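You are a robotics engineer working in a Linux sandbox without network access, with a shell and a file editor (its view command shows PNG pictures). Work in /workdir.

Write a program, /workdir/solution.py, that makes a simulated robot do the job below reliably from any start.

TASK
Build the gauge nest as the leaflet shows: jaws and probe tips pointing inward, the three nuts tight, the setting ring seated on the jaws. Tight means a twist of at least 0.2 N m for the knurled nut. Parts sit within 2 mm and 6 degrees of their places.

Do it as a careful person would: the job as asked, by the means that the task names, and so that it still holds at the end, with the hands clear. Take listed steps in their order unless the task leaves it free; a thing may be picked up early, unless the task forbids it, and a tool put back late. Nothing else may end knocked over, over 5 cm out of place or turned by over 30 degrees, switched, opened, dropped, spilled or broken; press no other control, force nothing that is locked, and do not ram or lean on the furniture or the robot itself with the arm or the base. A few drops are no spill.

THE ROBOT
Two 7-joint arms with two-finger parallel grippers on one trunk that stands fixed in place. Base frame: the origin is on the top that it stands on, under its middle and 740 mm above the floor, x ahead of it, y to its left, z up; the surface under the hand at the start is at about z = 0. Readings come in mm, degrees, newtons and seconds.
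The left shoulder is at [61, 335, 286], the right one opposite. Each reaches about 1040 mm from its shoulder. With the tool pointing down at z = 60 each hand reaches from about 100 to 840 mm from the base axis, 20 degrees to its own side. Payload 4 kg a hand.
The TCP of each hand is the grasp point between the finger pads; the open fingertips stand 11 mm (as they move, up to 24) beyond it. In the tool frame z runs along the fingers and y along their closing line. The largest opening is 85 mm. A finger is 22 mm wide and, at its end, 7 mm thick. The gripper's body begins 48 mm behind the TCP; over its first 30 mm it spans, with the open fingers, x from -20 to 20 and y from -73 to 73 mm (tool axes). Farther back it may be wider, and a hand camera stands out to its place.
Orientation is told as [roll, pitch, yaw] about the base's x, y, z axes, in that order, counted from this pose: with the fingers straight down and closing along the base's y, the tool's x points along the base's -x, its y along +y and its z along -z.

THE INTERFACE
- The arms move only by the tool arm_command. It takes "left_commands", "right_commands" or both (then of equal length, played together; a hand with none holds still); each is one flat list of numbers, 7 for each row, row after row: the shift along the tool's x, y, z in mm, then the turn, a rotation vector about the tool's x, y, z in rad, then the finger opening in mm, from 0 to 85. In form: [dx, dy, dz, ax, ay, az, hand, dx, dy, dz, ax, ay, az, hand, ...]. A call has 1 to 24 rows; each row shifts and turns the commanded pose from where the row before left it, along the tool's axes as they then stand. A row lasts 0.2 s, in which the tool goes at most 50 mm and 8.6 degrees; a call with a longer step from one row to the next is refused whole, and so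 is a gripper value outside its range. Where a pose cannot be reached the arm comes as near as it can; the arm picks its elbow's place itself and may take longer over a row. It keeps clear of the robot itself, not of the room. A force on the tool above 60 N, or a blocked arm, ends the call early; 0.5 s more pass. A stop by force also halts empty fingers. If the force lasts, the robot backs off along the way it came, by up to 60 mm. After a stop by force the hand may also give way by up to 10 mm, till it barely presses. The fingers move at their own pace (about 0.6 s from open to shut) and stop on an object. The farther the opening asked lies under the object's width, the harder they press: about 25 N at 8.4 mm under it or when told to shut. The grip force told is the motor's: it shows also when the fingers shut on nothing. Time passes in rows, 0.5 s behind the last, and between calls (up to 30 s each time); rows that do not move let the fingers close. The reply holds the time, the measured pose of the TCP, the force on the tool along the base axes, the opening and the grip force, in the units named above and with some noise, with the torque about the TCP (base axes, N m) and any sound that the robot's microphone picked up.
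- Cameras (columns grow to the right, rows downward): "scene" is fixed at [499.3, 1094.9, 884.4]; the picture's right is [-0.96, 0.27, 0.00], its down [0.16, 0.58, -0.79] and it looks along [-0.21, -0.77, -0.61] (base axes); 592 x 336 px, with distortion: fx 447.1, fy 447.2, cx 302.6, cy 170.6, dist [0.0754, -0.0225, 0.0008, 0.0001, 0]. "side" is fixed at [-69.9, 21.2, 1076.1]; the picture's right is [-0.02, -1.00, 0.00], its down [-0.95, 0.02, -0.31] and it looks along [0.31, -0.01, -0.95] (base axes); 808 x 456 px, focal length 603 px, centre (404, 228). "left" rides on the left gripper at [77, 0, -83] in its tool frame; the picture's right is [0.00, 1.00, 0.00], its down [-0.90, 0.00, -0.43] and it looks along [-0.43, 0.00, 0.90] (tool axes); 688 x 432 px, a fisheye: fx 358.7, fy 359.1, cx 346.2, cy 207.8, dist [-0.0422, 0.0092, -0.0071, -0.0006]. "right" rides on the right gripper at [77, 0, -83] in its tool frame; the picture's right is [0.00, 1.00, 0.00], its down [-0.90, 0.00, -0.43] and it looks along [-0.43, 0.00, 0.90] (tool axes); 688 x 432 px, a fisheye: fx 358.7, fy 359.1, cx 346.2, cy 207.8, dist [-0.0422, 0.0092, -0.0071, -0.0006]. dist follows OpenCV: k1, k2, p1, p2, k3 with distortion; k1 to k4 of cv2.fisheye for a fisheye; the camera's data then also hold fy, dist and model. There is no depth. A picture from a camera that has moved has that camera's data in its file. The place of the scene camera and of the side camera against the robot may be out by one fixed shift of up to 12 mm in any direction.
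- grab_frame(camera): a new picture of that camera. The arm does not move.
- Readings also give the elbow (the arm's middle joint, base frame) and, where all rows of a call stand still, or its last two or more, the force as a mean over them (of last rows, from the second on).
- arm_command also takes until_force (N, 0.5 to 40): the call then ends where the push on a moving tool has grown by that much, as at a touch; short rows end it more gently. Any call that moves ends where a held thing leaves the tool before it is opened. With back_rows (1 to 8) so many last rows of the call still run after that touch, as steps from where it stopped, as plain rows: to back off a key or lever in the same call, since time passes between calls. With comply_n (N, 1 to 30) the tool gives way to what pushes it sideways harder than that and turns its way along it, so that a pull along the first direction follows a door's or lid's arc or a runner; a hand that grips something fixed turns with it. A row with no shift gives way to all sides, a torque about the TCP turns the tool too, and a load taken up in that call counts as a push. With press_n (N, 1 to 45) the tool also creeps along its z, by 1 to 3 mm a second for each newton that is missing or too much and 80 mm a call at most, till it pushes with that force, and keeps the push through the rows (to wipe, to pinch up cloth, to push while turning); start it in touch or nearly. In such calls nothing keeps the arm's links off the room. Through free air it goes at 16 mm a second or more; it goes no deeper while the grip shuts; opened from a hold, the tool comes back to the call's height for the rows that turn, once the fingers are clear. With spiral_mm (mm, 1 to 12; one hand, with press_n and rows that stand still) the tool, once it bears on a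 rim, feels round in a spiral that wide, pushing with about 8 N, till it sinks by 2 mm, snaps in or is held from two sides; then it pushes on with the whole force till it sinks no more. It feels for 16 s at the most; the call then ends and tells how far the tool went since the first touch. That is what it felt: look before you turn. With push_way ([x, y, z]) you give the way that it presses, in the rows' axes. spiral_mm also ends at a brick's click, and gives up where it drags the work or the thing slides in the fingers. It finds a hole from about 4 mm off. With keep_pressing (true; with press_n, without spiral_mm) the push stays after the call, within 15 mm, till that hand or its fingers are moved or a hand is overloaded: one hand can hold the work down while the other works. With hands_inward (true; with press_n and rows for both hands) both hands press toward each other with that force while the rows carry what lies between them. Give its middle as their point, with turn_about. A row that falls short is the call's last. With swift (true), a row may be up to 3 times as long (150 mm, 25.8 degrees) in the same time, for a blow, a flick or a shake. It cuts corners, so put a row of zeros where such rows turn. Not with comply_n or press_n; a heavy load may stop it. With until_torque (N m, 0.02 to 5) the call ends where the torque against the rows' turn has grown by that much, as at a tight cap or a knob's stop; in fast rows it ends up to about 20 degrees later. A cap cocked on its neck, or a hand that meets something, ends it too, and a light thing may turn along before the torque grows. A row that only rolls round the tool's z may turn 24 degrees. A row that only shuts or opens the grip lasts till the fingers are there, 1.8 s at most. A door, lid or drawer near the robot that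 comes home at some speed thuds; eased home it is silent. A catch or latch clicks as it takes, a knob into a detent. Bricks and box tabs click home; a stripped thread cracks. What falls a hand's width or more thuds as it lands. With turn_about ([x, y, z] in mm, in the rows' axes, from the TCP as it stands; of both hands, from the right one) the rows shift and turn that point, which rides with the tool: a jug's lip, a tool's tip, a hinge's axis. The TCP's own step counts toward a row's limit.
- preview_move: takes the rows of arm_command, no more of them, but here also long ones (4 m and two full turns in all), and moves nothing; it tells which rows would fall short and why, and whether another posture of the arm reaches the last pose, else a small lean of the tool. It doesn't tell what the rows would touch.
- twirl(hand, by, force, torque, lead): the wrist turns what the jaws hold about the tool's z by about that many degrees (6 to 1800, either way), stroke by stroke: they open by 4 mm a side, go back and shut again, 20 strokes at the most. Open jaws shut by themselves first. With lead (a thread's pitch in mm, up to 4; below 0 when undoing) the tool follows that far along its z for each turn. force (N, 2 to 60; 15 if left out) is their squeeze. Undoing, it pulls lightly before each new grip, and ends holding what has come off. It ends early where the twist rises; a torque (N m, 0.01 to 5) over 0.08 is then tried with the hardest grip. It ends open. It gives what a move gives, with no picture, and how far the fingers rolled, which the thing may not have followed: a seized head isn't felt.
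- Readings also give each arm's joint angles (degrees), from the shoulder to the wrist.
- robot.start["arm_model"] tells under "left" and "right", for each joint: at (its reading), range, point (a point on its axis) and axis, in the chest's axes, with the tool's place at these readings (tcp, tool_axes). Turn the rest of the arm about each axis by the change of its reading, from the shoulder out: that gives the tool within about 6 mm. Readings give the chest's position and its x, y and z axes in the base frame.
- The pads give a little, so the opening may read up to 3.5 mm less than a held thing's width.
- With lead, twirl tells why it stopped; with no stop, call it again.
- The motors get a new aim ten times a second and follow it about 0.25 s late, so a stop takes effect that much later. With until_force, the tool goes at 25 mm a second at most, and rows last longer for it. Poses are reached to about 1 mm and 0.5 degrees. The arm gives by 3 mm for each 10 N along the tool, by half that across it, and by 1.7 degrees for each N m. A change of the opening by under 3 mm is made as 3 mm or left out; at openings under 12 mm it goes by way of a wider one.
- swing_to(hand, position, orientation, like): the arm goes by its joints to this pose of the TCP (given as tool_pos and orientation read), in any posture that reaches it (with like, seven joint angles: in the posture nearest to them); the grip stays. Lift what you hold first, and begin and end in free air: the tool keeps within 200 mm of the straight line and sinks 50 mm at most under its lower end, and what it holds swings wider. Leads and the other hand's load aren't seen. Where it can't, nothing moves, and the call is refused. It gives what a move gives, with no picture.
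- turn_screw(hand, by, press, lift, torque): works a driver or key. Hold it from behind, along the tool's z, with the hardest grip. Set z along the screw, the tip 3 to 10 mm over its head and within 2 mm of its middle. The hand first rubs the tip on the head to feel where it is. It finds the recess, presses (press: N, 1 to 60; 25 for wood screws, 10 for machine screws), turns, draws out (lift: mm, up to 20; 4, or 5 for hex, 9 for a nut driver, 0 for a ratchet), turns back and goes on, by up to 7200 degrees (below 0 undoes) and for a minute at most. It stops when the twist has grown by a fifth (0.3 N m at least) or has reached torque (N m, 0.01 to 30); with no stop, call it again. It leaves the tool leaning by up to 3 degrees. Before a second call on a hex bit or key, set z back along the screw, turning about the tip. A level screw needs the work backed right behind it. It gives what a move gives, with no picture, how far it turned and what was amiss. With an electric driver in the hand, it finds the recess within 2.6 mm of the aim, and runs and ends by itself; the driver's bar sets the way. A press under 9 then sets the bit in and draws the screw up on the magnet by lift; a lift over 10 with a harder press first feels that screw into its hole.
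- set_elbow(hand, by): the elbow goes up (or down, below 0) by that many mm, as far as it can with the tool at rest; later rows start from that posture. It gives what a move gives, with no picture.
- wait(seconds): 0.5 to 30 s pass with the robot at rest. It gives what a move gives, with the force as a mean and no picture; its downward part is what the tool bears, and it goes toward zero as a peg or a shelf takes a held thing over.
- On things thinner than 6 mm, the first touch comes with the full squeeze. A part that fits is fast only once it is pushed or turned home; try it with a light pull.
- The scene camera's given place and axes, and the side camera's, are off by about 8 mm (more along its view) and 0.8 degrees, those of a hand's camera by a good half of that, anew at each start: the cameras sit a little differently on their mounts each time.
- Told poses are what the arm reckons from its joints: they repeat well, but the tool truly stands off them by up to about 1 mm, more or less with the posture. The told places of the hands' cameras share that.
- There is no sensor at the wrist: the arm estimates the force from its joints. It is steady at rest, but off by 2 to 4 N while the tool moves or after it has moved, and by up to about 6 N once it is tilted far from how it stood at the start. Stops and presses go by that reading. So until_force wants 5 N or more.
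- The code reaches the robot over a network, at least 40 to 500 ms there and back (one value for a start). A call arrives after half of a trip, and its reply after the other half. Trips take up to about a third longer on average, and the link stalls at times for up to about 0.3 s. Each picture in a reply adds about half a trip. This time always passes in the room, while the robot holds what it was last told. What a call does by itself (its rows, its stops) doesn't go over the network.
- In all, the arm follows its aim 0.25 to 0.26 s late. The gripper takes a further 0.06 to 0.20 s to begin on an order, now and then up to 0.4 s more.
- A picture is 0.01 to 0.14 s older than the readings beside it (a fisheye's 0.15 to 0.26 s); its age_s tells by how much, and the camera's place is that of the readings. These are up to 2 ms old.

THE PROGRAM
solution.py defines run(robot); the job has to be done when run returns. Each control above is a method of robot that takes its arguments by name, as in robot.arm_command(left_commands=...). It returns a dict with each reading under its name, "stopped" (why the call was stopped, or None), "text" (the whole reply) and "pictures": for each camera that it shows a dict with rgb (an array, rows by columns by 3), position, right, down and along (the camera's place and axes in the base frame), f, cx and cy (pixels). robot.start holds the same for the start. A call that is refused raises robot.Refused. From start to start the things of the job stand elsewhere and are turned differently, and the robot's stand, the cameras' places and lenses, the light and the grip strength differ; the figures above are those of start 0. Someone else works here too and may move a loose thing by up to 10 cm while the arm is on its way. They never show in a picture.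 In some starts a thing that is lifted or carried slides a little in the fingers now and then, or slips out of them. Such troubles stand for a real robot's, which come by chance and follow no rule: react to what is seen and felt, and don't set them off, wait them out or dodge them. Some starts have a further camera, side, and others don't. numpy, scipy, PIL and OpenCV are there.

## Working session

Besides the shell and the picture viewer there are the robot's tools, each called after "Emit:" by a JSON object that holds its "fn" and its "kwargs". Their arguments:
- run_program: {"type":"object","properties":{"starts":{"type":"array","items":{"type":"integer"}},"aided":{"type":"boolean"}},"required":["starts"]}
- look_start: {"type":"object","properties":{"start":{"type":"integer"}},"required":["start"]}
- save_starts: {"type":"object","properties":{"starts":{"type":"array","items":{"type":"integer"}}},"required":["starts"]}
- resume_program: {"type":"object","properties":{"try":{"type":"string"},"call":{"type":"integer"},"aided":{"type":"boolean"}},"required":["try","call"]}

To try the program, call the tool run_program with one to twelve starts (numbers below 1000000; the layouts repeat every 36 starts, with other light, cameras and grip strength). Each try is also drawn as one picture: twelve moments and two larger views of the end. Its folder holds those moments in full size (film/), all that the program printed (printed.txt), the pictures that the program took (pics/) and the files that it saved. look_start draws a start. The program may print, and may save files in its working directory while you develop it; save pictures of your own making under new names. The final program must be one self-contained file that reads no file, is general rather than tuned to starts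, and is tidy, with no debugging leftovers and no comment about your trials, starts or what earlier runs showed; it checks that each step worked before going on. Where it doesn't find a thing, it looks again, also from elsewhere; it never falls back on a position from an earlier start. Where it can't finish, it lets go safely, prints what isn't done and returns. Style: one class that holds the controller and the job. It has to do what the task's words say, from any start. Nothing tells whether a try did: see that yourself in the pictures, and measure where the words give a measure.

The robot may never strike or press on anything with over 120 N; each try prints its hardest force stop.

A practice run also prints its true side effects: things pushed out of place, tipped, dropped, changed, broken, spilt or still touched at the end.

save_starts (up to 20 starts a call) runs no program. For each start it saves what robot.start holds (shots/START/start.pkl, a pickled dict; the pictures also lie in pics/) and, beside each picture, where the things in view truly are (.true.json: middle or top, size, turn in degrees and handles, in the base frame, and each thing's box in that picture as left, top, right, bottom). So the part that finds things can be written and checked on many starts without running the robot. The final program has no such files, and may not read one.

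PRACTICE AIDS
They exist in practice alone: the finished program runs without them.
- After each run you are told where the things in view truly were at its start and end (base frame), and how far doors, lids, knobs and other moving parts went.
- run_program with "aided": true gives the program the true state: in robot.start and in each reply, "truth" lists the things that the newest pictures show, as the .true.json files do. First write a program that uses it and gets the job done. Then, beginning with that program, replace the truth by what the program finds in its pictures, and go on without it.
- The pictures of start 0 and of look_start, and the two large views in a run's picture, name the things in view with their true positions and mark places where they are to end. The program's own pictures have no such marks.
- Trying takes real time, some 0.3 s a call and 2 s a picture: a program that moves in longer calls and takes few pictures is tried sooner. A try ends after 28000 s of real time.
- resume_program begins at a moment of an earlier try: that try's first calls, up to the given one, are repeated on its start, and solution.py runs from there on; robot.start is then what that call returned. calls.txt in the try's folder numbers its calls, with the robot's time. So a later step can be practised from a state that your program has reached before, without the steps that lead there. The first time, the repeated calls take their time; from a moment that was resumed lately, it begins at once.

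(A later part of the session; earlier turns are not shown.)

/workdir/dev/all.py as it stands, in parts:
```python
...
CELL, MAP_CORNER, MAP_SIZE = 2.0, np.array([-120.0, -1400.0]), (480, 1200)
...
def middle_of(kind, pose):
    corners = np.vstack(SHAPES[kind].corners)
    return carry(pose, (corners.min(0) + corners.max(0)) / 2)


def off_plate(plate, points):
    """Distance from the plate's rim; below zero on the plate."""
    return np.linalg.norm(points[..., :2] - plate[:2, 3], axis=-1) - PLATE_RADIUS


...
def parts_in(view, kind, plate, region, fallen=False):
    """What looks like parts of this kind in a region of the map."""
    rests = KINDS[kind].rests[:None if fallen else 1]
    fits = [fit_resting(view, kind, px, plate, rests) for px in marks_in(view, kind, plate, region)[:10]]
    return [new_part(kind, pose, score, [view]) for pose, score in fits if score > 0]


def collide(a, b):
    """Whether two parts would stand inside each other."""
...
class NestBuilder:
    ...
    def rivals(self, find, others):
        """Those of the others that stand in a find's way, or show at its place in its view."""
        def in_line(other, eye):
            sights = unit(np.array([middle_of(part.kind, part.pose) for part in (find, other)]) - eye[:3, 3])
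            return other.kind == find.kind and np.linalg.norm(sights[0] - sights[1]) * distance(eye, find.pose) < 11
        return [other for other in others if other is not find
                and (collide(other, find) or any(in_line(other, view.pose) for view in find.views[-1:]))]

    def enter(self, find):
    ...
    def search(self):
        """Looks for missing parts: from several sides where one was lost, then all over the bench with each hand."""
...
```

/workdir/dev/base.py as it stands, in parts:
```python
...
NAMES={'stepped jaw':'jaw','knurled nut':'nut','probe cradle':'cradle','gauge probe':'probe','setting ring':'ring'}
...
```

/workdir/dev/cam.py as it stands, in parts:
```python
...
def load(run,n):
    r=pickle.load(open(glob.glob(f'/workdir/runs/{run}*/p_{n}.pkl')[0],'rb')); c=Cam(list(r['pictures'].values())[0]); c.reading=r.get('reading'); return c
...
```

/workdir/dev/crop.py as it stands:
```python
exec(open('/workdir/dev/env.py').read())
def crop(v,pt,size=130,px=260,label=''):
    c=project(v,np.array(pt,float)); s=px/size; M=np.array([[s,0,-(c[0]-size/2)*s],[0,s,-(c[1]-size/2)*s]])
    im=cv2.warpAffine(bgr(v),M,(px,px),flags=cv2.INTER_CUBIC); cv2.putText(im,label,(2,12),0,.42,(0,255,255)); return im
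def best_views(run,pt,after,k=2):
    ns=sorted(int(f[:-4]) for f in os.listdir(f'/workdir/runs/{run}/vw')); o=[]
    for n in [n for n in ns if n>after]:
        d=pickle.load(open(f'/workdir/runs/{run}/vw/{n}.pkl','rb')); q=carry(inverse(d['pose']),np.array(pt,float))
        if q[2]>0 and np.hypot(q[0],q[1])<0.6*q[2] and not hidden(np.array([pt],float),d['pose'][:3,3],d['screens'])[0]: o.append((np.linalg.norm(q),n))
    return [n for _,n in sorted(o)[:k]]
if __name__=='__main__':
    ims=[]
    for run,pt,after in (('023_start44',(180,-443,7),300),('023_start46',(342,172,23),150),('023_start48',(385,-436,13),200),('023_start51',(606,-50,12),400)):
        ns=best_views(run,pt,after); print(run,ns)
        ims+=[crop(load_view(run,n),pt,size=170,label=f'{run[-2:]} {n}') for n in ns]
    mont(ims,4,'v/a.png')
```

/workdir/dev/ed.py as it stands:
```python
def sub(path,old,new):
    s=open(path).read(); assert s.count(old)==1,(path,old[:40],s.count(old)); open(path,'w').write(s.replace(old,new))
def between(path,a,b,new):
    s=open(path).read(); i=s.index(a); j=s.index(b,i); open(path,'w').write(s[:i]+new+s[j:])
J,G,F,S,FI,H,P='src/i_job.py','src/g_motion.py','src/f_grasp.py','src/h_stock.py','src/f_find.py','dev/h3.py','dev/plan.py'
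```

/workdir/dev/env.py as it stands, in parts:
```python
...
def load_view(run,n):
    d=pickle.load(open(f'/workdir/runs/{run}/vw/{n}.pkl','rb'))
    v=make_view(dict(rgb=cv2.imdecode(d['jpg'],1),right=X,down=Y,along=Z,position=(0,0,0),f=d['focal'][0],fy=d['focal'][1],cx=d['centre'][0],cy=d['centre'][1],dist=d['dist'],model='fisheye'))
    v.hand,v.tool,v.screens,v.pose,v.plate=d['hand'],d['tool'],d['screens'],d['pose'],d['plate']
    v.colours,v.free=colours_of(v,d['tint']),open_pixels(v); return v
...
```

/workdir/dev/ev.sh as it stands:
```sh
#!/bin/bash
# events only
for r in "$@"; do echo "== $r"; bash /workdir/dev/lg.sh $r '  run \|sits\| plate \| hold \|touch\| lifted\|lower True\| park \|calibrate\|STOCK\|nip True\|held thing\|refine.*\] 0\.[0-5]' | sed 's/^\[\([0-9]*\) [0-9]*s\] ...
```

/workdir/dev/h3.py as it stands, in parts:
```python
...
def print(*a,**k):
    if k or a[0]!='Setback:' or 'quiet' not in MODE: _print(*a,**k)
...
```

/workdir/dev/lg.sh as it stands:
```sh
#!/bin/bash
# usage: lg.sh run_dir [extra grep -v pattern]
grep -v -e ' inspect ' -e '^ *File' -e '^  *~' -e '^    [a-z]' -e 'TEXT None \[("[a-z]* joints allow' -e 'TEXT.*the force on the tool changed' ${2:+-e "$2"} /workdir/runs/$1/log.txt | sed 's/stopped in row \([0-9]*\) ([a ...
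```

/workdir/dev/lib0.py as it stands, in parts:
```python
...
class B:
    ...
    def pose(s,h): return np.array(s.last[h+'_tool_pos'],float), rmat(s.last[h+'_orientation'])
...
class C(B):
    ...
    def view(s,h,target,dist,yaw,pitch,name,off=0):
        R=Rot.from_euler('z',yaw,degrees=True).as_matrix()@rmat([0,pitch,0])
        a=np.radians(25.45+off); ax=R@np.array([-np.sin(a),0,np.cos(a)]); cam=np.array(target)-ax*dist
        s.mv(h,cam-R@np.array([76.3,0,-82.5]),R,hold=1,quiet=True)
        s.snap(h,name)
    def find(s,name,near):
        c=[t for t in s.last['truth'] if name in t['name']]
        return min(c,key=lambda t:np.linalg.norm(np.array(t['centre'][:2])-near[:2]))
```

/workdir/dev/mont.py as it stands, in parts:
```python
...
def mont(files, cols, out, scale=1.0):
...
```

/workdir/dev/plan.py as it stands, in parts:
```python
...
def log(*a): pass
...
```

Emit:
{"fn": "run_program", "kwargs": {"starts": [62,63,64,65,66,67,68,69], "aided": true}}

```text
start 62: the program ran to its end; ended at 1599 s after 665 calls; force stops 0; side effects: none; picture: runs/030_start62/film.png
truly, at the start (base frame, mm): stepped jaw middle [357.0, 371.0, 12.0], turned -169.0 degrees; probe cradle middle [292.0, 76.0, 18.0], turned -6.0 degrees; gauge probe middle [474.0, -218.0, 7.0], turned -64.0 degrees; stepped jaw middle [458.0, 419.0, 12.0], turned -146.0 degrees; probe cradle middle [396.0, -132.0, 18.0], turned 114.0 degrees; gauge probe middle [333.0, -313.0, 7.0], turned 172.0 degrees; stepped jaw middle [465.0, 107.0, 12.0], turned -113.0 degrees; probe cradle middle [373.0, 60.0, 18.0], turned 71.0 degrees; gauge probe middle [469.0, -108.0, 7.0], turned 127.0 degrees; setting ring middle [213.0, -18.0, 13.0], turned 160.0 degrees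; knurled nut middle [554.0, -218.0, 7.0], turned -45.0 degrees; knurled nut middle [425.0, -295.0, 7.0], turned 161.0 degrees; knurled nut middle [450.0, -2.0, 7.0], turned 162.0 degrees; rubber boot middle [393.0, 528.0, 35.0], turned 180.0 degrees; steel ball middle [297.0, 517.0, 16.0], turned 180.0 degrees; steel ball middle [297.0, 553.0, 16.0], turned 180.0 degrees
truly, at the end (base frame, mm): stepped jaw middle [312.0, 258.0, 24.0], turned 120.0 degrees; probe cradle middle [377.0, 145.0, 30.0], turned -60.0 degrees; gauge probe middle [378.0, 281.0, 39.0], turned 60.0 degrees; stepped jaw middle [312.0, 166.0, 24.0], turned -120.0 degrees; probe cradle middle [260.0, 212.0, 30.0], turned 180.0 degrees; gauge probe middle [259.0, 212.0, 39.0], turned 180.0 degrees; stepped jaw middle [391.0, 212.0, 24.0], turned 0.0 degrees; probe cradle middle [377.0, 280.0, 30.0], turned 60.0 degrees; gauge probe middle [377.0, 143.0, 39.0], turned -60.0 degrees; setting ring middle [338.0, 213.0, 39.0], turned -77.0 degrees; knurled nut middle [306.0, 267.0, 39.0], turned -44.0 degrees; knurled nut middle [402.0, 212.0, 39.0], turned -89.0 degrees; knurled nut middle [306.0, 156.0, 39.0], turned 139.0 degrees; probe rest middle [293.0, -182.0, 11.0], turned -90.0 degrees; steel ball middle [229.0, 553.0, 16.0], turned 180.0 degrees; steel ball middle [263.0, 553.0, 16.0], turned 180.0 degrees
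The gauge nest is built.

start 63: the program ran to its end; ended at 1982 s after 896 calls; force stops 0; side effects: rr rail0 was pushed out of place; picture: runs/030_start63/film.png
truly, at the start (base frame, mm): stepped jaw middle [162.0, -234.0, 12.0], turned -136.0 degrees; probe cradle middle [457.0, -391.0, 18.0], turned 82.0 degrees; gauge probe middle [271.0, -839.0, 7.0], turned -138.0 degrees; stepped jaw middle [474.0, -323.0, 12.0], turned 157.0 degrees; probe cradle middle [192.0, -607.0, 18.0], turned -17.0 degrees; gauge probe middle [277.0, -457.0, 7.0], turned -96.0 degrees; stepped jaw middle [353.0, -163.0, 12.0], turned -17.0 degrees; probe cradle middle [109.0, -825.0, 18.0], turned 103.0 degrees; gauge probe middle [486.0, -678.0, 7.0], turned 157.0 degrees; setting ring middle [168.0, -428.0, 13.0], turned -60.0 degrees; knurled nut middle [489.0, -533.0, 7.0], turned 21.0 degrees; knurled nut middle [386.0, -540.0, 7.0], turned 132.0 degrees; knurled nut middle [343.0, -748.0, 7.0], turned -139.0 degrees; probe rest middle [293.0, -682.0, 11.0], turned -90.0 degrees; rubber boot middle [393.0, 28.0, 35.0], turned -180.0 degrees; steel ball middle [297.0, 17.0, 16.0], turned -180.0 degrees
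truly, at the end (base frame, mm): stepped jaw middle [391.0, -288.0, 24.0], turned 0.0 degrees; probe cradle middle [377.0, -220.0, 30.0], turned 60.0 degrees; gauge probe middle [259.0, -288.0, 39.0], turned -180.0 degrees; stepped jaw middle [312.0, -243.0, 24.0], turned 120.0 degrees; probe cradle middle [377.0, -356.0, 30.0], turned -58.0 degrees; gauge probe middle [379.0, -219.0, 39.0], turned 60.0 degrees; stepped jaw middle [312.0, -334.0, 24.0], turned -119.0 degrees; probe cradle middle [260.0, -288.0, 30.0], turned 0.0 degrees; gauge probe middle [378.0, -356.0, 39.0], turned -58.0 degrees; setting ring middle [339.0, -288.0, 39.0], turned -105.0 degrees; knurled nut middle [402.0, -288.0, 39.0], turned 175.0 degrees; knurled nut middle [306.0, -343.0, 39.0], turned -56.0 degrees; knurled nut middle [306.0, -233.0, 39.0], turned 30.0 degrees; probe rest middle [293.0, -682.0, 11.0], turned -90.0 degrees; guide rail middle [325.0, 956.0, 12.0], turned -87.0 degrees; dust plug middle [313.0, 495.0, 15.0], turned -180.0 degrees
The gauge nest is built.

start 64: the program ran to its end; ended at 1161 s after 552 calls; force stops 0; side effects: none; picture: runs/030_start64/film.png
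truly, at the start (base frame, mm): stepped jaw middle [397.0, 325.0, 12.0], turned -12.0 degrees; probe cradle middle [390.0, -352.0, 18.0], turned -144.0 degrees; gauge probe middle [250.0, -475.0, 7.0], turned 34.0 degrees; stepped jaw middle [164.0, 284.0, 12.0], turned 55.0 degrees; probe cradle middle [512.0, -273.0, 18.0], turned 111.0 degrees; gauge probe middle [229.0, -76.0, 7.0], turned 128.0 degrees; stepped jaw middle [185.0, 154.0, 12.0], turned 56.0 degrees; probe cradle middle [155.0, -58.0, 18.0], turned 63.0 degrees; gauge probe middle [421.0, -288.0, 7.0], turned -171.0 degrees; setting ring middle [318.0, -180.0, 13.0], turned 151.0 degrees; knurled nut middle [413.0, -52.0, 7.0], turned 135.0 degrees; knurled nut middle [167.0, -196.0, 7.0], turned -2.0 degrees; knurled nut middle [365.0, -437.0, 7.0], turned -35.0 degrees; leaflet middle [594.0, 5.0, 133.0], turned -97.0 degrees; rubber boot middle [393.0, 428.0, 35.0], turned 180.0 degrees; steel ball middle [297.0, 417.0, 16.0], turned 180.0 degrees
truly, at the end (base frame, mm): stepped jaw middle [391.0, 112.0, 24.0], turned 0.0 degrees; probe cradle middle [377.0, 45.0, 30.0], turned -60.0 degrees; gauge probe middle [378.0, 181.0, 39.0], turned 59.0 degrees; stepped jaw middle [312.0, 67.0, 24.0], turned -120.0 degrees; probe cradle middle [377.0, 180.0, 30.0], turned 59.0 degrees; gauge probe middle [259.0, 112.0, 39.0], turned -180.0 degrees; stepped jaw middle [312.0, 157.0, 24.0], turned 120.0 degrees; probe cradle middle [260.0, 112.0, 30.0], turned -180.0 degrees; gauge probe middle [378.0, 43.0, 39.0], turned -60.0 degrees; setting ring middle [339.0, 112.0, 39.0], turned -179.0 degrees; knurled nut middle [306.0, 167.0, 39.0], turned 123.0 degrees; knurled nut middle [402.0, 112.0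, 39.0], turned 32.0 degrees; knurled nut middle [306.0, 56.0, 39.0], turned 56.0 degrees; outer race middle [263.0, 810.0, 13.0], turned -78.0 degrees; probe rest middle [293.0, -282.0, 11.0], turned -90.0 degrees; dust plug middle [313.0, 895.0, 15.0], turned 180.0 degrees
The gauge nest is built.

start 65: the program ran to its end; ended at 1313 s after 598 calls; force stops 0; side effects: none; picture: runs/030_start65/film.png
truly, at the start (base frame, mm): stepped jaw middle [131.0, -122.0, 12.0], turned -110.0 degrees; probe cradle middle [151.0, -356.0, 18.0], turned -125.0 degrees; gauge probe middle [370.0, -690.0, 7.0], turned -24.0 degrees; stepped jaw middle [403.0, -148.0, 12.0], turned 160.0 degrees; probe cradle middle [97.0, -525.0, 18.0], turned 9.0 degrees; gauge probe middle [192.0, -494.0, 7.0], turned 136.0 degrees; stepped jaw middle [247.0, -356.0, 12.0], turned 166.0 degrees; probe cradle middle [241.0, -716.0, 18.0], turned 174.0 degrees; gauge probe middle [313.0, -469.0, 7.0], turned 179.0 degrees; setting ring middle [389.0, -382.0, 13.0], turned 101.0 degrees; knurled nut middle [446.0, -636.0, 7.0], turned -4.0 degrees; knurled nut middle [396.0, -504.0, 7.0], turned 64.0 degrees; knurled nut middle [372.0, -734.0, 7.0], turned -43.0 degrees; probe rest middle [243.0, -632.0, 11.0], turned -90.0 degrees; rubber boot middle [343.0, 78.0, 35.0], turned 180.0 degrees; steel ball middle [247.0, 67.0, 16.0], turned 180.0 degrees
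truly, at the end (base frame, mm): stepped jaw middle [340.0, -238.0, 24.0], turned 0.0 degrees; probe cradle middle [210.0, -238.0, 30.0], turned 0.0 degrees; gauge probe middle [328.0, -307.0, 39.0], turned -60.0 degrees; stepped jaw middle [262.0, -193.0, 24.0], turned 120.0 degrees; probe cradle middle [327.0, -171.0, 30.0], turned 60.0 degrees; gauge probe middle [209.0, -239.0, 39.0], turned -180.0 degrees; stepped jaw middle [262.0, -284.0, 24.0], turned -120.0 degrees; probe cradle middle [327.0, -306.0, 30.0], turned 120.0 degrees; gauge probe middle [328.0, -169.0, 39.0], turned 59.0 degrees; setting ring middle [288.0, -238.0, 39.0], turned 146.0 degrees; knurled nut middle [256.0, -183.0, 39.0], turned 11.0 degrees; knurled nut middle [256.0, -294.0, 39.0], turned 107.0 degrees; knurled nut middle [352.0, -238.0, 39.0], turned 33.0 degrees; inner race middle [350.0, 375.0, 17.0], turned -70.0 degrees; probe rest middle [243.0, -632.0, 11.0], turned -90.0 degrees; cage ring middle [353.0, 287.0, 6.0], turned 180.0 degrees
The gauge nest is built.

start 66: the program ran to its end; ended at 1395 s after 663 calls; force stops 0; side effects: none; picture: runs/030_start66/film.png
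truly, at the start (base frame, mm): stepped jaw middle [192.0, 318.0, 12.0], turned -35.0 degrees; probe cradle middle [121.0, -153.0, 18.0], turned 86.0 degrees; gauge probe middle [382.0, 20.0, 7.0], turned -87.0 degrees; stepped jaw middle [499.0, 349.0, 12.0], turned -149.0 degrees; probe cradle middle [64.0, 173.0, 18.0], turned -154.0 degrees; gauge probe middle [396.0, -274.0, 7.0], turned -58.0 degrees; stepped jaw middle [162.0, 236.0, 12.0], turned -140.0 degrees; probe cradle middle [471.0, -191.0, 18.0], turned 172.0 degrees; gauge probe middle [293.0, -346.0, 7.0], turned -112.0 degrees; setting ring middle [243.0, 0.0, 13.0], turned -80.0 degrees; knurled nut middle [389.0, -108.0, 7.0], turned -34.0 degrees; knurled nut middle [329.0, 46.0, 7.0], turned -49.0 degrees; knurled nut middle [392.0, -200.0, 7.0], turned 75.0 degrees; rubber boot middle [343.0, 478.0, 35.0], turned 180.0 degrees; leaflet middle [565.0, 70.0, 133.0], turned -94.0 degrees; leaflet middle [537.0, 650.0, 133.0], turned -90.0 degrees
truly, at the end (base frame, mm): stepped jaw middle [340.0, 162.0, 24.0], turned 0.0 degrees; probe cradle middle [327.0, 95.0, 30.0], turned 120.0 degrees; gauge probe middle [327.0, 93.0, 39.0], turned -60.0 degrees; stepped jaw middle [262.0, 116.0, 24.0], turned -120.0 degrees; probe cradle middle [210.0, 162.0, 30.0], turned -180.0 degrees; gauge probe middle [208.0, 162.0, 39.0], turned -179.0 degrees; stepped jaw middle [262.0, 208.0, 24.0], turned 119.0 degrees; probe cradle middle [327.0, 229.0, 30.0], turned -120.0 degrees; gauge probe middle [328.0, 231.0, 39.0], turned 60.0 degrees; setting ring middle [289.0, 162.0, 39.0], turned -110.0 degrees; knurled nut middle [256.0, 217.0, 39.0], turned 88.0 degrees; knurled nut middle [256.0, 106.0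, 39.0], turned -107.0 degrees; knurled nut middle [352.0, 162.0, 39.0], turned 18.0 degrees; probe rest middle [243.0, -232.0, 11.0], turned -90.0 degrees; inner race middle [350.0, 775.0, 17.0], turned -70.0 degrees; cage ring middle [353.0, 687.0, 6.0], turned 180.0 degrees
The gauge nest is built.

start 67: the program ran to its end; ended at 3728 s after 1576 calls; force stops 0; side effects: rr rail0 was pushed out of place; picture: runs/030_start67/film.png
truly, at the start (base frame, mm): stepped jaw middle [195.0, -141.0, 12.0], turned -178.0 degrees; probe cradle middle [335.0, -396.0, 18.0], turned -120.0 degrees; gauge probe middle [25.0, -431.0, 7.0], turned 84.0 degrees; stepped jaw middle [224.0, -3.0, 12.0], turned -104.0 degrees; probe cradle middle [118.0, -644.0, 18.0], turned -99.0 degrees; gauge probe middle [145.0, -499.0, 7.0], turned 131.0 degrees; stepped jaw middle [389.0, -109.0, 12.0], turned -34.0 degrees; probe cradle middle [298.0, -562.0, 18.0], turned -22.0 degrees; gauge probe middle [350.0, -693.0, 7.0], turned 3.0 degrees; setting ring middle [234.0, -402.0, 13.0], turned 85.0 degrees; knurled nut middle [413.0, -508.0, 7.0], turned 125.0 degrees; knurled nut middle [99.0, -777.0, 7.0], turned -92.0 degrees; knurled nut middle [283.0, -790.0, 7.0], turned -134.0 degrees; leaflet middle [576.0, -346.0, 133.0], turned -90.0 degrees; rubber boot middle [343.0, 78.0, 35.0], turned 180.0 degrees; steel ball middle [247.0, 67.0, 16.0], turned 180.0 degrees
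truly, at the end (base frame, mm): stepped jaw middle [262.0, -284.0, 24.0], turned -121.0 degrees; probe cradle middle [327.0, -170.0, 30.0], turned 60.0 degrees; gauge probe middle [209.0, -238.0, 39.0], turned 180.0 degrees; stepped jaw middle [262.0, -192.0, 24.0], turned 120.0 degrees; probe cradle middle [327.0, -305.0, 30.0], turned -61.0 degrees; gauge probe middle [327.0, -306.0, 39.0], turned -61.0 degrees; stepped jaw middle [341.0, -238.0, 24.0], turned 0.0 degrees; probe cradle middle [210.0, -238.0, 30.0], turned 0.0 degrees; gauge probe middle [328.0, -169.0, 39.0], turned 60.0 degrees; setting ring middle [288.0, -239.0, 39.0], turned -98.0 degrees; knurled nut middle [256.0, -183.0, 39.0], turned -84.0 degrees; knurled nut middle [352.0, -238.0, 39.0], turned -59.0 degrees; knurled nut middle [256.0, -294.0, 39.0], turned 19.0 degrees; probe rest middle [243.0, -632.0, 11.0], turned -90.0 degrees; outer race middle [213.0, 460.0, 13.0], turned -78.0 degrees
The gauge nest is built.

start 68: the program ran to its end; ended at 3608 s after 1078 calls; force stops 0; side effects: none; picture: runs/030_start68/film.png
truly, at the start (base frame, mm): stepped jaw middle [159.0, -196.0, 12.0], turned 49.0 degrees; probe cradle middle [336.0, -373.0, 18.0], turned -123.0 degrees; gauge probe middle [442.0, -340.0, 7.0], turned 26.0 degrees; stepped jaw middle [423.0, -83.0, 12.0], turned -147.0 degrees; probe cradle middle [474.0, -539.0, 18.0], turned 111.0 degrees; gauge probe middle [456.0, -611.0, 7.0], turned 24.0 degrees; stepped jaw middle [332.0, 51.0, 12.0], turned 3.0 degrees; probe cradle middle [369.0, -487.0, 18.0], turned 42.0 degrees; gauge probe middle [269.0, -693.0, 7.0], turned -165.0 degrees; setting ring middle [227.0, -410.0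, 13.0], turned -175.0 degrees; knurled nut middle [227.0, -644.0, 7.0], turned -170.0 degrees; knurled nut middle [173.0, -753.0, 7.0], turned -151.0 degrees; knurled nut middle [544.0, -551.0, 7.0], turned -115.0 degrees; probe rest middle [293.0, -582.0, 11.0], turned -90.0 degrees; rubber boot middle [393.0, 128.0, 35.0], turned 180.0 degrees; leaflet middle [630.0, -287.0, 133.0], turned -90.0 degrees
truly, at the end (base frame, mm): stepped jaw middle [312.0, -233.0, 24.0], turned -120.0 degrees; probe cradle middle [377.0, -255.0, 30.0], turned -60.0 degrees; gauge probe middle [491.0, -369.0, 7.0], turned 62.0 degrees; stepped jaw middle [312.0, -143.0, 24.0], turned 120.0 degrees; probe cradle middle [402.0, -371.0, 18.0], turned 65.0 degrees; gauge probe middle [456.0, -611.0, 7.0], turned 24.0 degrees; stepped jaw middle [390.0, -188.0, 24.0], turned 0.0 degrees; probe cradle middle [377.0, -121.0, 30.0], turned 60.0 degrees; gauge probe middle [269.0, -693.0, 7.0], turned -165.0 degrees; setting ring middle [227.0, -410.0, 13.0], turned -175.0 degrees; knurled nut middle [306.0, -244.0, 39.0], turned 179.0 degrees; knurled nut middle [402.0, -188.0, 39.0], turned 3.0 degrees; knurled nut middle [306.0, -133.0, 39.0], turned 177.0 degrees; probe rest middle [293.0, -582.0, 11.0], turned -90.0 degrees; outer race middle [266.0, 520.0, 13.0], turned -83.0 degrees
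Not done: 1 x fit a cradle; 3 x fit a probe; 1 x fit a ring

start 69: the program ran to its end; ended at 1084 s after 587 calls; force stops 0; side effects: none; picture: runs/030_start69/film.png
truly, at the start (base frame, mm): stepped jaw middle [417.0, -326.0, 12.0], turned 157.0 degrees; probe cradle middle [278.0, -967.0, 18.0], turned 65.0 degrees; gauge probe middle [314.0, -1074.0, 7.0], turned -127.0 degrees; stepped jaw middle [324.0, -306.0, 12.0], turned 23.0 degrees; probe cradle middle [456.0, -616.0, 18.0], turned -75.0 degrees; gauge probe middle [425.0, -751.0, 7.0], turned 121.0 degrees; stepped jaw middle [159.0, -577.0, 12.0], turned 139.0 degrees; probe cradle middle [368.0, -631.0, 18.0], turned 89.0 degrees; gauge probe middle [514.0, -957.0, 7.0], turned -110.0 degrees; setting ring middle [267.0, -725.0, 13.0], turned -8.0 degrees; knurled nut middle [411.0, -902.0, 7.0], turned -128.0 degrees; knurled nut middle [441.0, -1038.0, 7.0], turned -144.0 degrees; knurled nut middle [93.0, -706.0, 7.0], turned 66.0 degrees; leaflet middle [587.0, 0.0, 133.0], turned -90.0 degrees; probe rest middle [293.0, -882.0, 11.0], turned -90.0 degrees; cage ring middle [403.0, 37.0, 6.0], turned -180.0 degrees
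truly, at the end (base frame, mm): stepped jaw middle [390.0, -488.0, 24.0], turned 0.0 degrees; probe cradle middle [377.0, -555.0, 30.0], turned 120.0 degrees; gauge probe middle [378.0, -557.0, 39.0], turned -60.0 degrees; stepped jaw middle [311.0, -534.0, 24.0], turned -122.0 degrees; probe cradle middle [260.0, -488.0, 30.0], turned -180.0 degrees; gauge probe middle [378.0, -420.0, 39.0], turned 60.0 degrees; stepped jaw middle [312.0, -443.0, 24.0], turned 120.0 degrees; probe cradle middle [377.0, -421.0, 30.0], turned 60.0 degrees; gauge probe middle [259.0, -488.0, 39.0], turned -180.0 degrees; setting ring middle [338.0, -488.0, 39.0], turned 22.0 degrees; knurled nut middle [306.0, -543.0, 39.0], turned -63.0 degrees; knurled nut middle [402.0, -488.0, 39.0], turned -95.0 degrees; knurled nut middle [306.0, -433.0, 39.0], turned 150.0 degrees; thumb nut middle [253.0, 545.0, 7.0], turned -180.0 degrees; roller rest middle [128.0, 578.0, 10.0], turned -90.0 degrees; probe rest middle [293.0, -882.0, 11.0], turned -90.0 degrees
The gauge nest is built.
```

```bash
cd /workdir && for s in 63 67; do W=100 bash dev/ev.sh 030_start$s | grep -v ' rf ' | awk '/TOSSED|slipped|DRAG|!/{f=1} {print}' | grep -v 'seat [0-9]$' | grep -v 'rel .*[0-9]$' | cut -c1-70 | head -75; done
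```

```text
== 030_start63

37 ! TOSSED jaw [392 -302 100.]
43 P right jaw [422 -232 23.] tilt 27 w 49 cost 92 MOVE
57 rel [440 -120 0.] None
70 ! TOSSED jaw [362 -248 111.]
82 P right jaw [313 -222 23.] tilt 27 w 49 cost 91 MOVE
94 rel [440 -120 0.] None
145 P left jaw [353 -163 0.] tilt 0 w 49 cost 43 MOVE
156 rel [380 -120 0.] None
189 ! TOSSED nut [338 -327 98.]
239 ! TOSSED nut [367 -442 106.]
279 P right nut [276 -399 14.] tilt 27 w 26 cost 393 MOVE
295 rel [380 -480 13.] None
297 P right nut [380 -480 13.] tilt 27 w 26 cost 99 MOVE
316 rel [420 -480 0.] None
384 P right cradle [109 -825 0.] tilt 8 w 46 cost 56 MOVE
397 rel [320 -100 0.] None
434 ! TOSSED probe [335 -313 109.]
450 ! a probe is no longer where it was seen
533 ! a probe is no longer where it was seen
549 spiral [372.4 -359.2 68.8] F [-2 1 1.] Mz 0.09 w 13.9 err [0 0
550 spiral [377 -356.5 57.1] F [-1 0 1.] Mz 0.04 w 13.9 err [0 0
554 P right probe [239 -454 7.] tilt 8 w 14 cost 49 MOVE
565 rel [380 -500 7.] None
586 ! no way to grasp a probe x2
586 DRAG left probe [279 926 7.] [0 -70 0.] [0 0 -1.] -168
593 dragged [281 859 28.7] F [0 2 10.] Mz -0.03 w 0.0 err [1.
622 ! the fingers did not close on a probe
628 ! a probe is no longer where it was seen
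628 P left probe [264 898 7.] tilt 16 w 69 cost 81 MOVE
632 ! a probe is no longer where it was seen
639 ! a probe lies otherwise than it seemed from afar
639 P left probe [284 866 7.] tilt 8 w 14 cost 54 MOVE
643 ! a probe is no longer where it was seen
649 DRAG left probe [339 974 7.] [35 61 0.] [0.17 0.3 -0.94] -157
655 dragged [376.3 1037.9 48.9] F [0 -2 8.] Mz 0.04 w 0.0 err [35 
680 ! no way to grasp a probe
680 P left probe [279 867 7.] tilt 8 w 69 cost 105 MOVE
684 ! a probe is no longer where it was seen
686 P left probe [284 966 7.] tilt 8 w 69 cost 60 MOVE
690 ! a probe is no longer where it was seen
692 P left probe [283 864 7.] tilt 8 w 14 cost 202 MOVE
697 ! a probe is no longer where it was seen
713 ! no way to grasp a probe
717 ! no way to grasp a probe
717 DRAG left probe [373 1029 7.] [-35 -61 0.] [0.17 0.3 -0.94] -210
723 dragged [336.6 941.2 31] F [2 1 7.] Mz -0.08 w 0.0 err [-34.4 -
747 DRAG left probe [264 867 7.] [61 -35 0.] [-0.3 0.17 -0.94] -230
753 dragged [322.6 835.8 31] F [0 1 10.] Mz -0.08 w 0.0 err [60.
768 P left probe [356 1014 13.] tilt 8 w 14 cost 59 MOVE
774 ! a probe lies otherwise than it seemed from afar
778 ! a probe is no longer where it was seen
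782 ! a probe is no longer where it was seen
792 ! a probe is no longer where it was seen
811 P left probe [352 -292 19.] tilt 8 w 14 cost 107 MOVE
815 ! a probe lies otherwise than it seemed from afar
818 ! no way to grasp a probe
818 P left probe [351 -292 19.] tilt 8 w 14 cost 105 MOVE
830 rel [380 -120 7.] None
851 P left ring [168 -427 0.] tilt 16 w 80 cost 41 MOVE
864 rel [160 -220 0.] None
896 END [] cpu 430.77238928
== 030_start67

35 ! the fingers did not close on a jaw
41 ! a jaw is no longer where it was seen
57 ! TOSSED jaw [290 -167 102.]
74 ! TOSSED jaw [285 -171 103.]
80 P right jaw [308 -169 12.] tilt 0 w 49 cost 30 MOVE
91 rel [300 -60 0.] None
120 ! a jaw slipped out of the fingers
141 ! a jaw slipped out of the fingers
214 ! a nut slipped out of the fingers
226 P right nut [416 -376 14.] tilt 27 w 26 cost 400 MOVE
239 rel [140 -140 13.] None
241 P left nut [140 -140 13.] tilt 36 w 26 cost 146 MOVE
260 rel [100 -160 0.] None
274 ! TOSSED nut [263 -228 106.]
292 P left nut [297 82 12.] tilt 14 w 26 cost 353 MOVE
296 ! a nut is no longer where it was seen
337 P left nut [228 949 14.] tilt 27 w 26 cost 412 MOVE
342 ! a nut is no longer where it was seen
379 P left nut [369 117 13.] tilt 8 w 26 cost 332 MOVE
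383 ! a nut is no longer where it was seen
395 P left nut [385 89 13.] tilt 15 w 26 cost 380 MOVE
399 ! a nut is no longer where it was seen
411 P left nut [344 106 13.] tilt 27 w 26 cost 119 MOVE
415 ! a nut is no longer where it was seen
451 P left nut [367 119 13.] tilt 15 w 26 cost 346 MOVE
455 ! a nut is no longer where it was seen
491 P left nut [366 119 13.] tilt 17 w 26 cost 360 MOVE
495 ! a nut is no longer where it was seen
535 P right nut [99 -776 0.] tilt 27 w 26 cost 148 MOVE
549 rel [380 -480 0.] None
579 P left nut [229 945 14.] tilt 27 w 26 cost 569 MOVE
584 ! a nut is no longer where it was seen
596 P left nut [276 939 13.] tilt 15 w 26 cost 338 MOVE
600 ! a nut is no longer where it was seen
654 P left nut [340 439 13.] tilt 27 w 26 cost 101 MOVE
658 ! a nut is no longer where it was seen
705 ! a nut is no longer where it was seen
799 ! not found: a nut
852 P right nut [366 38 13.] tilt 16 w 26 cost 372 MOVE
856 ! a nut is no longer where it was seen
937 P left nut [281 948 14.] tilt 27 w 26 cost 388 MOVE
941 ! a nut is no longer where it was seen
985 P right nut [33 -429 13.] tilt 36 w 26 cost 392 MOVE
994 ! a nut slipped out of the fingers
1008 P right nut [150 -422 14.] tilt 27 w 26 cost 391 MOVE
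1021 rel [380 -480 13.] None
1023 P left nut [380 -480 13.] tilt 27 w 26 cost 132 MOVE
1031 ! a nut lies otherwise than it seemed from afar
1062 P right nut [283 -795 14.] tilt 27 w 26 cost 402 MOVE
1067 ! a nut lies otherwise than it seemed from afar
1067 P right nut [282 -791 0.] tilt 0 w 26 cost 21 MOVE
1079 rel [400 -100 0.] None
1124 ! TOSSED cradle [293 -408 113.]
1172 ! TOSSED cradle [333 -380 98.]
1203 P right cradle [283 -422 23.] tilt 27 w 24 cost 75 MOVE
1217 rel [240 -40 0.] None
1248 ! a probe is no longer where it was seen
1279 P right probe [148 -501 7.] tilt 27 w 69 cost 95 MOVE
1290 rel [380 -480 7.] None
1303 ! TOSSED probe [289 -241 104.]
1321 ! a probe has left its seat
1339 P right probe [300 -203 19.] tilt 8 w 69 cost 98 MOVE
1351 rel [300 -60 7.] None
1356 ! no way to grasp a probe
1356 P right probe [326 -168 36.] tilt 3 w 69 cost 46 MOVE
1364 ! the fingers did not close on a probe
1366 P right probe [327 -169 42.] tilt 8 w 14 cost 82 MOVE
1370 ! a probe lies otherwise than it seemed from afar
1374 ! a probe is no longer where it was seen x2
1408 ! no way to grasp a probe x2
1408 DRAG left probe [214 1033 7.] [35 61 0.] [-0.17 0.3 -0.94] -85
1414 dragged [247.3 1060.8 49.2] F [-4 -5 9.] Mz 0.06 w 0.0 err [34.2 
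1448 P right probe [-58 -433 7.] tilt 27 w 69 cost 169 MOVE
```

```bash
cd /workdir && W=100 bash dev/ev.sh 030_start68 | sed -n '/TOSSED cradle/,$p' | cut -c1-90 | head -50; python3 -c "
import pickle
d=pickle.load(open('runs/030_start68/vw/'+sorted(__import__('os').listdir('runs/030_start68/vw'))[5],'rb')); print(d['truth'][:2])"
```

```text
308 ! TOSSED cradle [337 -240 107.]
314 rf cradle [2.5 6.1 -1 0.1 2.7 16.1] 1.09 [0.28 0.96 0 17.89]
320 P right cradle [474 -539 0.] tilt 0 w 46 cost 76 seat 2
324 rf cradle [-0.1 0.7 0 0 0 0.3] 1.14
330 ! TOSSED cradle [407 -366 102.]
405 P right cradle [328 -319 18.] tilt 31 w 46 cost 90 MOVE
411 rf cradle [-0.2 0 -0.3 -0.1 -0.2 0] 1.21 [-0.28 -0.96 0 17.89]
418 rel [400 -420 0.] None
420 P right cradle [400 -420 0.] tilt 0 w 46 cost 92 seat 2
425 rf cradle [-0.5 0 0 0 0 -0.4] 1.01
435 rel [377 -255 13.] 2
439 P right cradle [239 431 23.] tilt 27 w 24 cost 98 MOVE
444 ! a cradle is no longer where it was seen
453 rf cradle [-22.7 -0.2 -0.3 3.2 0.1 21] 0.75 [-0.93 0.36 -0.01 45.55]
453 rf cradle [-12.2 1.8 -0.6 0.3 3 0.6] 0.95 [-1 0.01 -0.05 35.02]
453 rf cradle [-3.9 -1 -7 -1.3 34.9 0.1] 0.71 [0.57 0.02 -0.82 42.17]
453 P left cradle [227 420 35.] tilt 36 w 24 cost 118 MOVE
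459 ! a cradle is no longer where it was seen
468 rf cradle [-3.5 -6.8 -1.3 -1.9 -8 16.5] 0.66 [-0.95 0.28 0.14 26.39]
468 rf cradle [-1.1 -2.5 -1.4 -6.9 -7.9 -1.5] 0.84 [-0.99 -0.03 0.14 23.94]
468 P left cradle [223 321 24.] tilt 16 w 24 cost 389 MOVE
472 ! a cradle is no longer where it was seen
484 rf cradle [11 28.3 -8.1 -7.3 -6.4 -90.3] 0.66 [-0.99 -0.01 0.15 40.1]
484 rf cradle [0 -5.6 -11.5 -13.9 4.2 -0.6] 0.71 [0.07 0.24 -0.97 46.65]
484 P left cradle [304 309 47.] tilt 38 w 24 cost 366 MOVE
488 ! a cradle is no longer where it was seen
500 rf cradle [11.4 23.4 22.7 69.2 69.4 -69.4] 0.62 [0 0 -1 35.2]
500 rf cradle [-3.1 7.5 -14 12.1 3.8 7.3] 0.71 [0.05 -0.21 -0.98 49.15]
541 P left cradle [316 420 35.] tilt 27 w 46 cost 383 MOVE
545 ! a cradle is no longer where it was seen
554 rf cradle [0 14.9 28.8 88.6 0 -0] 0.61 [-1 0 0 22.85]
554 rf cradle [-2.3 -2.5 -1.6 0.9 -5.9 16.9] 0.66 [-0.95 0.29 0.1 25.18]
571 P right cradle [239 431 23.] tilt 27 w 24 cost 281 MOVE
577 ! a cradle is no longer where it was seen
586 rf cradle [-24.1 -0.3 -1.1 4.9 -0.3 21] 0.74 [-0.93 0.36 -0.01 47]
586 rf cradle [-24.4 1.6 0 0.2 3.2 0.5] 0.93 [-1 0.01 -0.06 47.29]
586 rf cradle [-3.7 -0.5 -6.9 -0.5 34.2 -0.1] 0.72 [0.56 0.01 -0.83 42.06]
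586 P left cradle [228 421 47.] tilt 54 w 24 cost 144 MOVE
592 ! a cradle is no longer where it was seen
604 rf cradle [-1.8 5.8 -2.1 -7.4 -0.5 7.7] 0.69 [0.13 0.98 0.13 17.58]
604 rf cradle [1.6 0.4 -5.6 -8.1 -13.2 0] 0.69 [-0.23 0.14 -0.96 40.76]
604 rf cradle [0 -0.7 -1.2 -0.5 -7.7 -0.9] 0.66 [-0.99 -0.02 0.13 22.84]
604 rf cradle [2.1 -2.3 -2.5 -7.7 3.2 1] 0.7 [0.06 0.13 -0.99 37.71]
617 P left cradle [239 432 23.] tilt 27 w 24 cost 356 MOVE
621 ! a cradle is no longer where it was seen
627 rf cradle [-2 -1.6 0.1 3.2 0 -12.1] 0.71 [-0.98 -0.21 0.01 24.81]
627 rf cradle [-12.3 -14.2 15.1 62.7 73.3 62.7] 0.62 [0 0 -1 35.2]
627 rf cradle [-6.9 0.1 3.4 -0.2 12 -0.5] 0.77 [-0.98 -0.01 -0.21 29.74]
630 rf cradle [-13.2 -18.7 12.3 -68.9 -69.5 -68.9] 0.84 [-1 0 0 22.85]
630 rf cradle [-14.9 -6.6 0 0 0 179.9] 0.75 [0 0 -1 35.2]
[{'name': 'stepped jaw', 'centre': [312.0, -233.0, 24.0], 'size': [49.0, 22.0, 23.0], 'yaw': -120.0, 'tilt': 0, 'foot_top_z': [12.0, 35.0]}, {'name': 'probe cradle', 'centre': [377.0, -255.0, 30.0], 'size': [46.0, 24.0, 35.0], 'yaw': -60.0, 'tilt': 0, 'foot_top_z': [12.0, 47.0]}]
```

```bash
cd /workdir && cat > dev/q.py <<'EOF'
__name__='x'; exec(open('/workdir/dev/crop.py').read())
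run='030_start68'; ims=[]
ns=[n for n in sorted(int(f[:-4]) for f in os.listdir(f'/workdir/runs/{run}/vw')) if 330<n<346]
for n in ns[:4]:
    v=load_view(run,n); d=pickle.load(open(f'runs/{run}/vw/{n}.pkl','rb'))
    print(n,[(t['centre'],t['tilt']) for t in d['truth'] if 'cradle' in t['name']],[(p.pose[:3,3].round(),round(p.score,2),p.seat) for p in d['parts'] if p.kind=='cradle'])
    print('   ',[(p.pose[:3,3].round(),round(p.score,2)) for p in parts_in(v,'cradle',v.plate,np.ones(MAP_SIZE,bool),True)])
    ims.append(crop(v,(402,-371,18),size=200,label=str(n)))
mont(ims,4,'v/a.png')
EOF
python3 dev/q.py; grep -n '' runs/030_start68/log.txt | sed -n '/\[330 /,/\[345 /p' | cut -c1-150 | head -30
```

```text
333 [([345.0, -317.0, 18.0], 90), ([402.0, -371.0, 18.0], 0), ([377.0, -121.0, 30.0], 0)] [(array([ 376., -120.,   13.]), 1.0, 0), (array([ 328., -319.,   18.]), 1.09, None)]
    [(array([ 402., -370.,   -0.]), 1.24), (array([ 324., -314.,   12.]), 0.63)]
336 [([345.0, -317.0, 18.0], 90), ([402.0, -371.0, 18.0], 0), ([377.0, -121.0, 30.0], 0)] [(array([ 376., -120.,   13.]), 1.0, 0), (array([ 328., -319.,   18.]), 1.09, None)]
    [(array([ 402., -370.,    0.]), 1.25), (array([ 324., -321.,   12.]), 0.66)]
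339 [([345.0, -317.0, 18.0], 90), ([402.0, -371.0, 18.0], 0), ([377.0, -121.0, 30.0], 0)] [(array([ 376., -120.,   13.]), 1.0, 0), (array([ 328., -319.,   18.]), 1.09, None)]
    [(array([ 402., -370.,    0.]), 1.14), (array([ 377., -120.,   12.]), 1.27), (array([ 328., -321.,   12.]), 1.18), (array([ 327., -321.,   12.]), 1.19)]
342 [([345.0, -317.0, 18.0], 90), ([402.0, -371.0, 18.0], 0), ([377.0, -121.0, 30.0], 0)] [(array([ 376., -120.,   13.]), 1.0, 0), (array([ 328., -319.,   18.]), 1.09, None)]
    [(array([ 402., -370.,    0.]), 1.35), (array([ 377., -120.,   12.]), 1.13), (array([ 328., -323.,   24.]), 0.9), (array([ 327., -317.,   12.]), 0.86)]
166:[330 830s] SETBACK TOSSED cradle [ 407. -366.  102.]
167:[333 833s] inspect right [ 407. -366.    0.] 270 -> [ 406. -367.  172.]
168:[336 843s] inspect right [ 407. -366.    0.] 270 -> [ 409. -367.  172.]
169:[336 843s]  sits cradle 0.1
170:[336 843s]  sits cradle 0.08
171:[339 854s] inspect right [ 407. -366.    0.] 400 -> [ 376. -346.  297.]
172:[339 854s]  sits cradle 0.1
173:[339 854s]  sits cradle 0.08
174:[342 876s] inspect right [ 407. -366.    0.] 400 -> [ 387. -398.  297.]
175:[342 876s]  sits cradle 0.1
176:[342 876s]  sits cradle 0.08
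177:[345 888s] inspect right [ 340. -380.    0.] 430 -> [ 315. -419.  325.]
```

View /workdir/v/a.png

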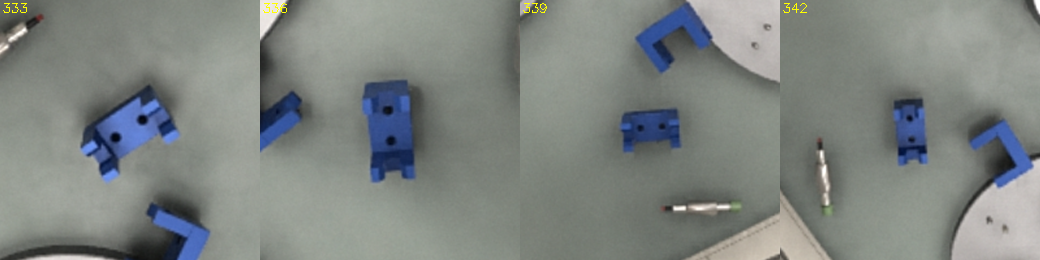

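```bash
cd /workdir && cat > dev/q.py <<'EOF'
exec(open('dev/ed.py').read())
sub(S,'''        return [other for other in others if other is not find
                and (collide(other, find) or any(in_line(other, view.pose) for view in find.views[-1:]))]
''','''        return [other for other in others if other is not find and (
            other.seat is not None and collide(other, find) or any(in_line(other, view.pose) for view in find.views[-1:]))]
''')
EOF
python3 dev/q.py
cat > dev/pairs.py <<'EOF'
# labelled evaluation of the finder on pairs of search views
__name__='x'; exec(open('/workdir/dev/crop.py').read())
import re
def raw(run,n): return pickle.load(open(f'/workdir/runs/{run}/vw/{n}.pkl','rb'))
def events(runs):
    out=[]
    for run in runs:
        L=open(f'/workdir/runs/{run}/log.txt').read().split('\n')
        for i,l in enumerate(L):
            m=re.search(r'SETBACK (?:TOSSED (\w+)|a (\w+) slipped)',l)
            if not m: continue
            kind=m[1] or m[2]; ns=[]
            for k in L[i+1:]:
                if 'PICK' in k or 'SETBACK' in k or 'DRAG' in k: break
                q=re.match(r'\[(\d+) .*inspect \w+ \[(.*?)\] (270|400) -> \[',k)
                if q: ns.append(int(q[1]))
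                if ' 430 ' in k: break
            if len(ns)>=2: out.append((run,kind,ns))
    return out
def truths(run,ns,kind):
    T={}
    for n in ns:
        for t in raw(run,n)['truth']:
            if NAMES.get(t['name'])==kind: T[tuple(t['centre'])]=t
    return list(T.values())
RUNS=sorted(os.path.basename(os.path.dirname(p)) for p in glob.glob('/workdir/runs/*/vw') if os.path.basename(os.path.dirname(p))>='030')
EOF
cat > dev/q.py <<'EOF'
exec(open('/workdir/dev/pairs.py').read())
E=events(RUNS); print(len(E),collections.Counter(e[1] for e in E))
for run,kind,ns in E:
    d=raw(run,ns[0]); known=[middle_of(p.kind,p.pose) for p in d['parts'] if p.kind==kind]
    T=[t for t in truths(run,ns,kind) if not any(np.linalg.norm(k-t['centre'])<10 for k in known)]
    print(run[-2:],kind,len(ns),[(np.int_(t['centre']).tolist(),t['tilt'],int(off_plate(d['plate'],np.array(t['centre'])))) for t in T],end=' | ' )
EOF
python3 dev/q.py
```

```text
57 Counter({'jaw': 20, 'nut': 16, 'cradle': 12, 'probe': 6, 'ring': 3})
62 jaw 3 [([506, 270, 11], 90, 69)] | 62 jaw 2 [([333, 224, 23], 90, -94), ([506, 270, 11], 90, 69)] | 62 nut 2 [([264, -10, 7], 180, 126)] | 62 nut 2 [([426, 28, 7], 180, 96)] | 62 cradle 2 [([425, -31, 18], 0, 150)] | 62 cradle 2 [([422, 39, 18], 0, 84)] | 62 probe 2 [([420, -37, 7], 79, 154)] | 62 ring 2 [([230, 5, 13], 0, 126)] | 63 jaw 2 [([418, -243, 23], 90, -15)] | 63 jaw 4 [([316, -212, 23], 90, -28)] | 63 nut 2 [([355, -334, 19], 0, -58)] | 63 nut 2 [([276, -399, 7], 180, 19)] | 63 probe 2 [([346, -328, 40], 111, -66), ([239, -455, 7], 50, 86)] | 64 jaw 2 [([332, 146, 24], 0, -72)] | 64 jaw 4 [([421, 318, 11], 90, 114)] | 64 nut 2 [([357, -110, 7], 180, 114)] | 64 cradle 2 [([216, 10, 12], 90, 51)] | 64 probe 2 [([383, -269, 7], 135, 275)] | 65 jaw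 3 [([335, -227, 23], 90, -59)] | 65 jaw 2 [([274, -156, 24], 0, -23)] | 65 nut 2 [([311, -407, 13], 90, 62)] | 65 nut 2 [([361, -481, 7], 0, 145)] | 65 nut 2 [([337, -379, 13], 90, 41)] | 65 cradle 2 [([302, -564, 18], 0, 218)] | 65 probe 2 [([347, -553, 7], 13, 212)] | 66 jaw 2 [([189, 311, 12], 0, 71)] | 66 jaw 2 [([224, 280, 12], 0, 26)] | 66 jaw 2 [([161, 236, 12], 0, 39)] | 66 jaw 2 [([262, 116, 24], 0, -54)] | 66 nut 2 [([343, -22, 7], 180, 84)] | 66 nut 4 [([332, -4, 11], 43, 63)] | 66 nut 2 [([391, -133, 7], 0, 204)] | 66 cradle 2 [([59, 134, 18], 0, 123)] | 66 cradle 2 [([208, 142, 29], 91, -24)] | 66 ring 2 [([262, 1, 13], 0, 55)] | 67 jaw 2 [([281, -174, 24], 0, -42)] | 67 jaw 2 [([308, -169, 24], 0, -35)] | 67 jaw 2 [([276, -92, 12], 0, 39)] | 67 jaw 2 [([288, -149, 24], 0, -18)] | 67 nut 2 [([416, -376, 7], 180, 80)] | 67 nut 4 [([28, -423, 13], 90, 211)] | 67 nut 2 [([150, -422, 7], 180, 122)] | 67 cradle 4 [([294, -419, 29], 54, 73)] | 67 cradle 2 [([343, -416, 18], 0, 78), ([294, -435, 23], 90, 89)] | 67 probe 4 [([-57, -430, 7], 52, 286), ([297, -204, 19], 81, -72)] | 67 ring 2 [([122, -160, 13], 0, 75)] | 68 jaw 2 [([336, -34, 12], 0, 46)] | 68 jaw 2 [([159, -235, 11], 90, 77)] | 68 nut 2 [([287, -180, 19], 0, -56)] | 68 cradle 2 [([345, -317, 18], 90, 21)] | 68 cradle 4 [([402, -371, 18], 0, 86)] | 69 jaw 2 [([325, -492, 24], 0, -94)] | 69 jaw 2 [([294, -519, 24], 0, -53)] | 69 nut 2 [([320, -562, 22], 40, -31)] | 69 cradle 2 [([293, -482, 24], 90, -62)] | 69 cradle 2 [([433, -390, 12], 90, 28)] | 69 probe 2 [([419, -740, 7], 32, 157)] | 
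```

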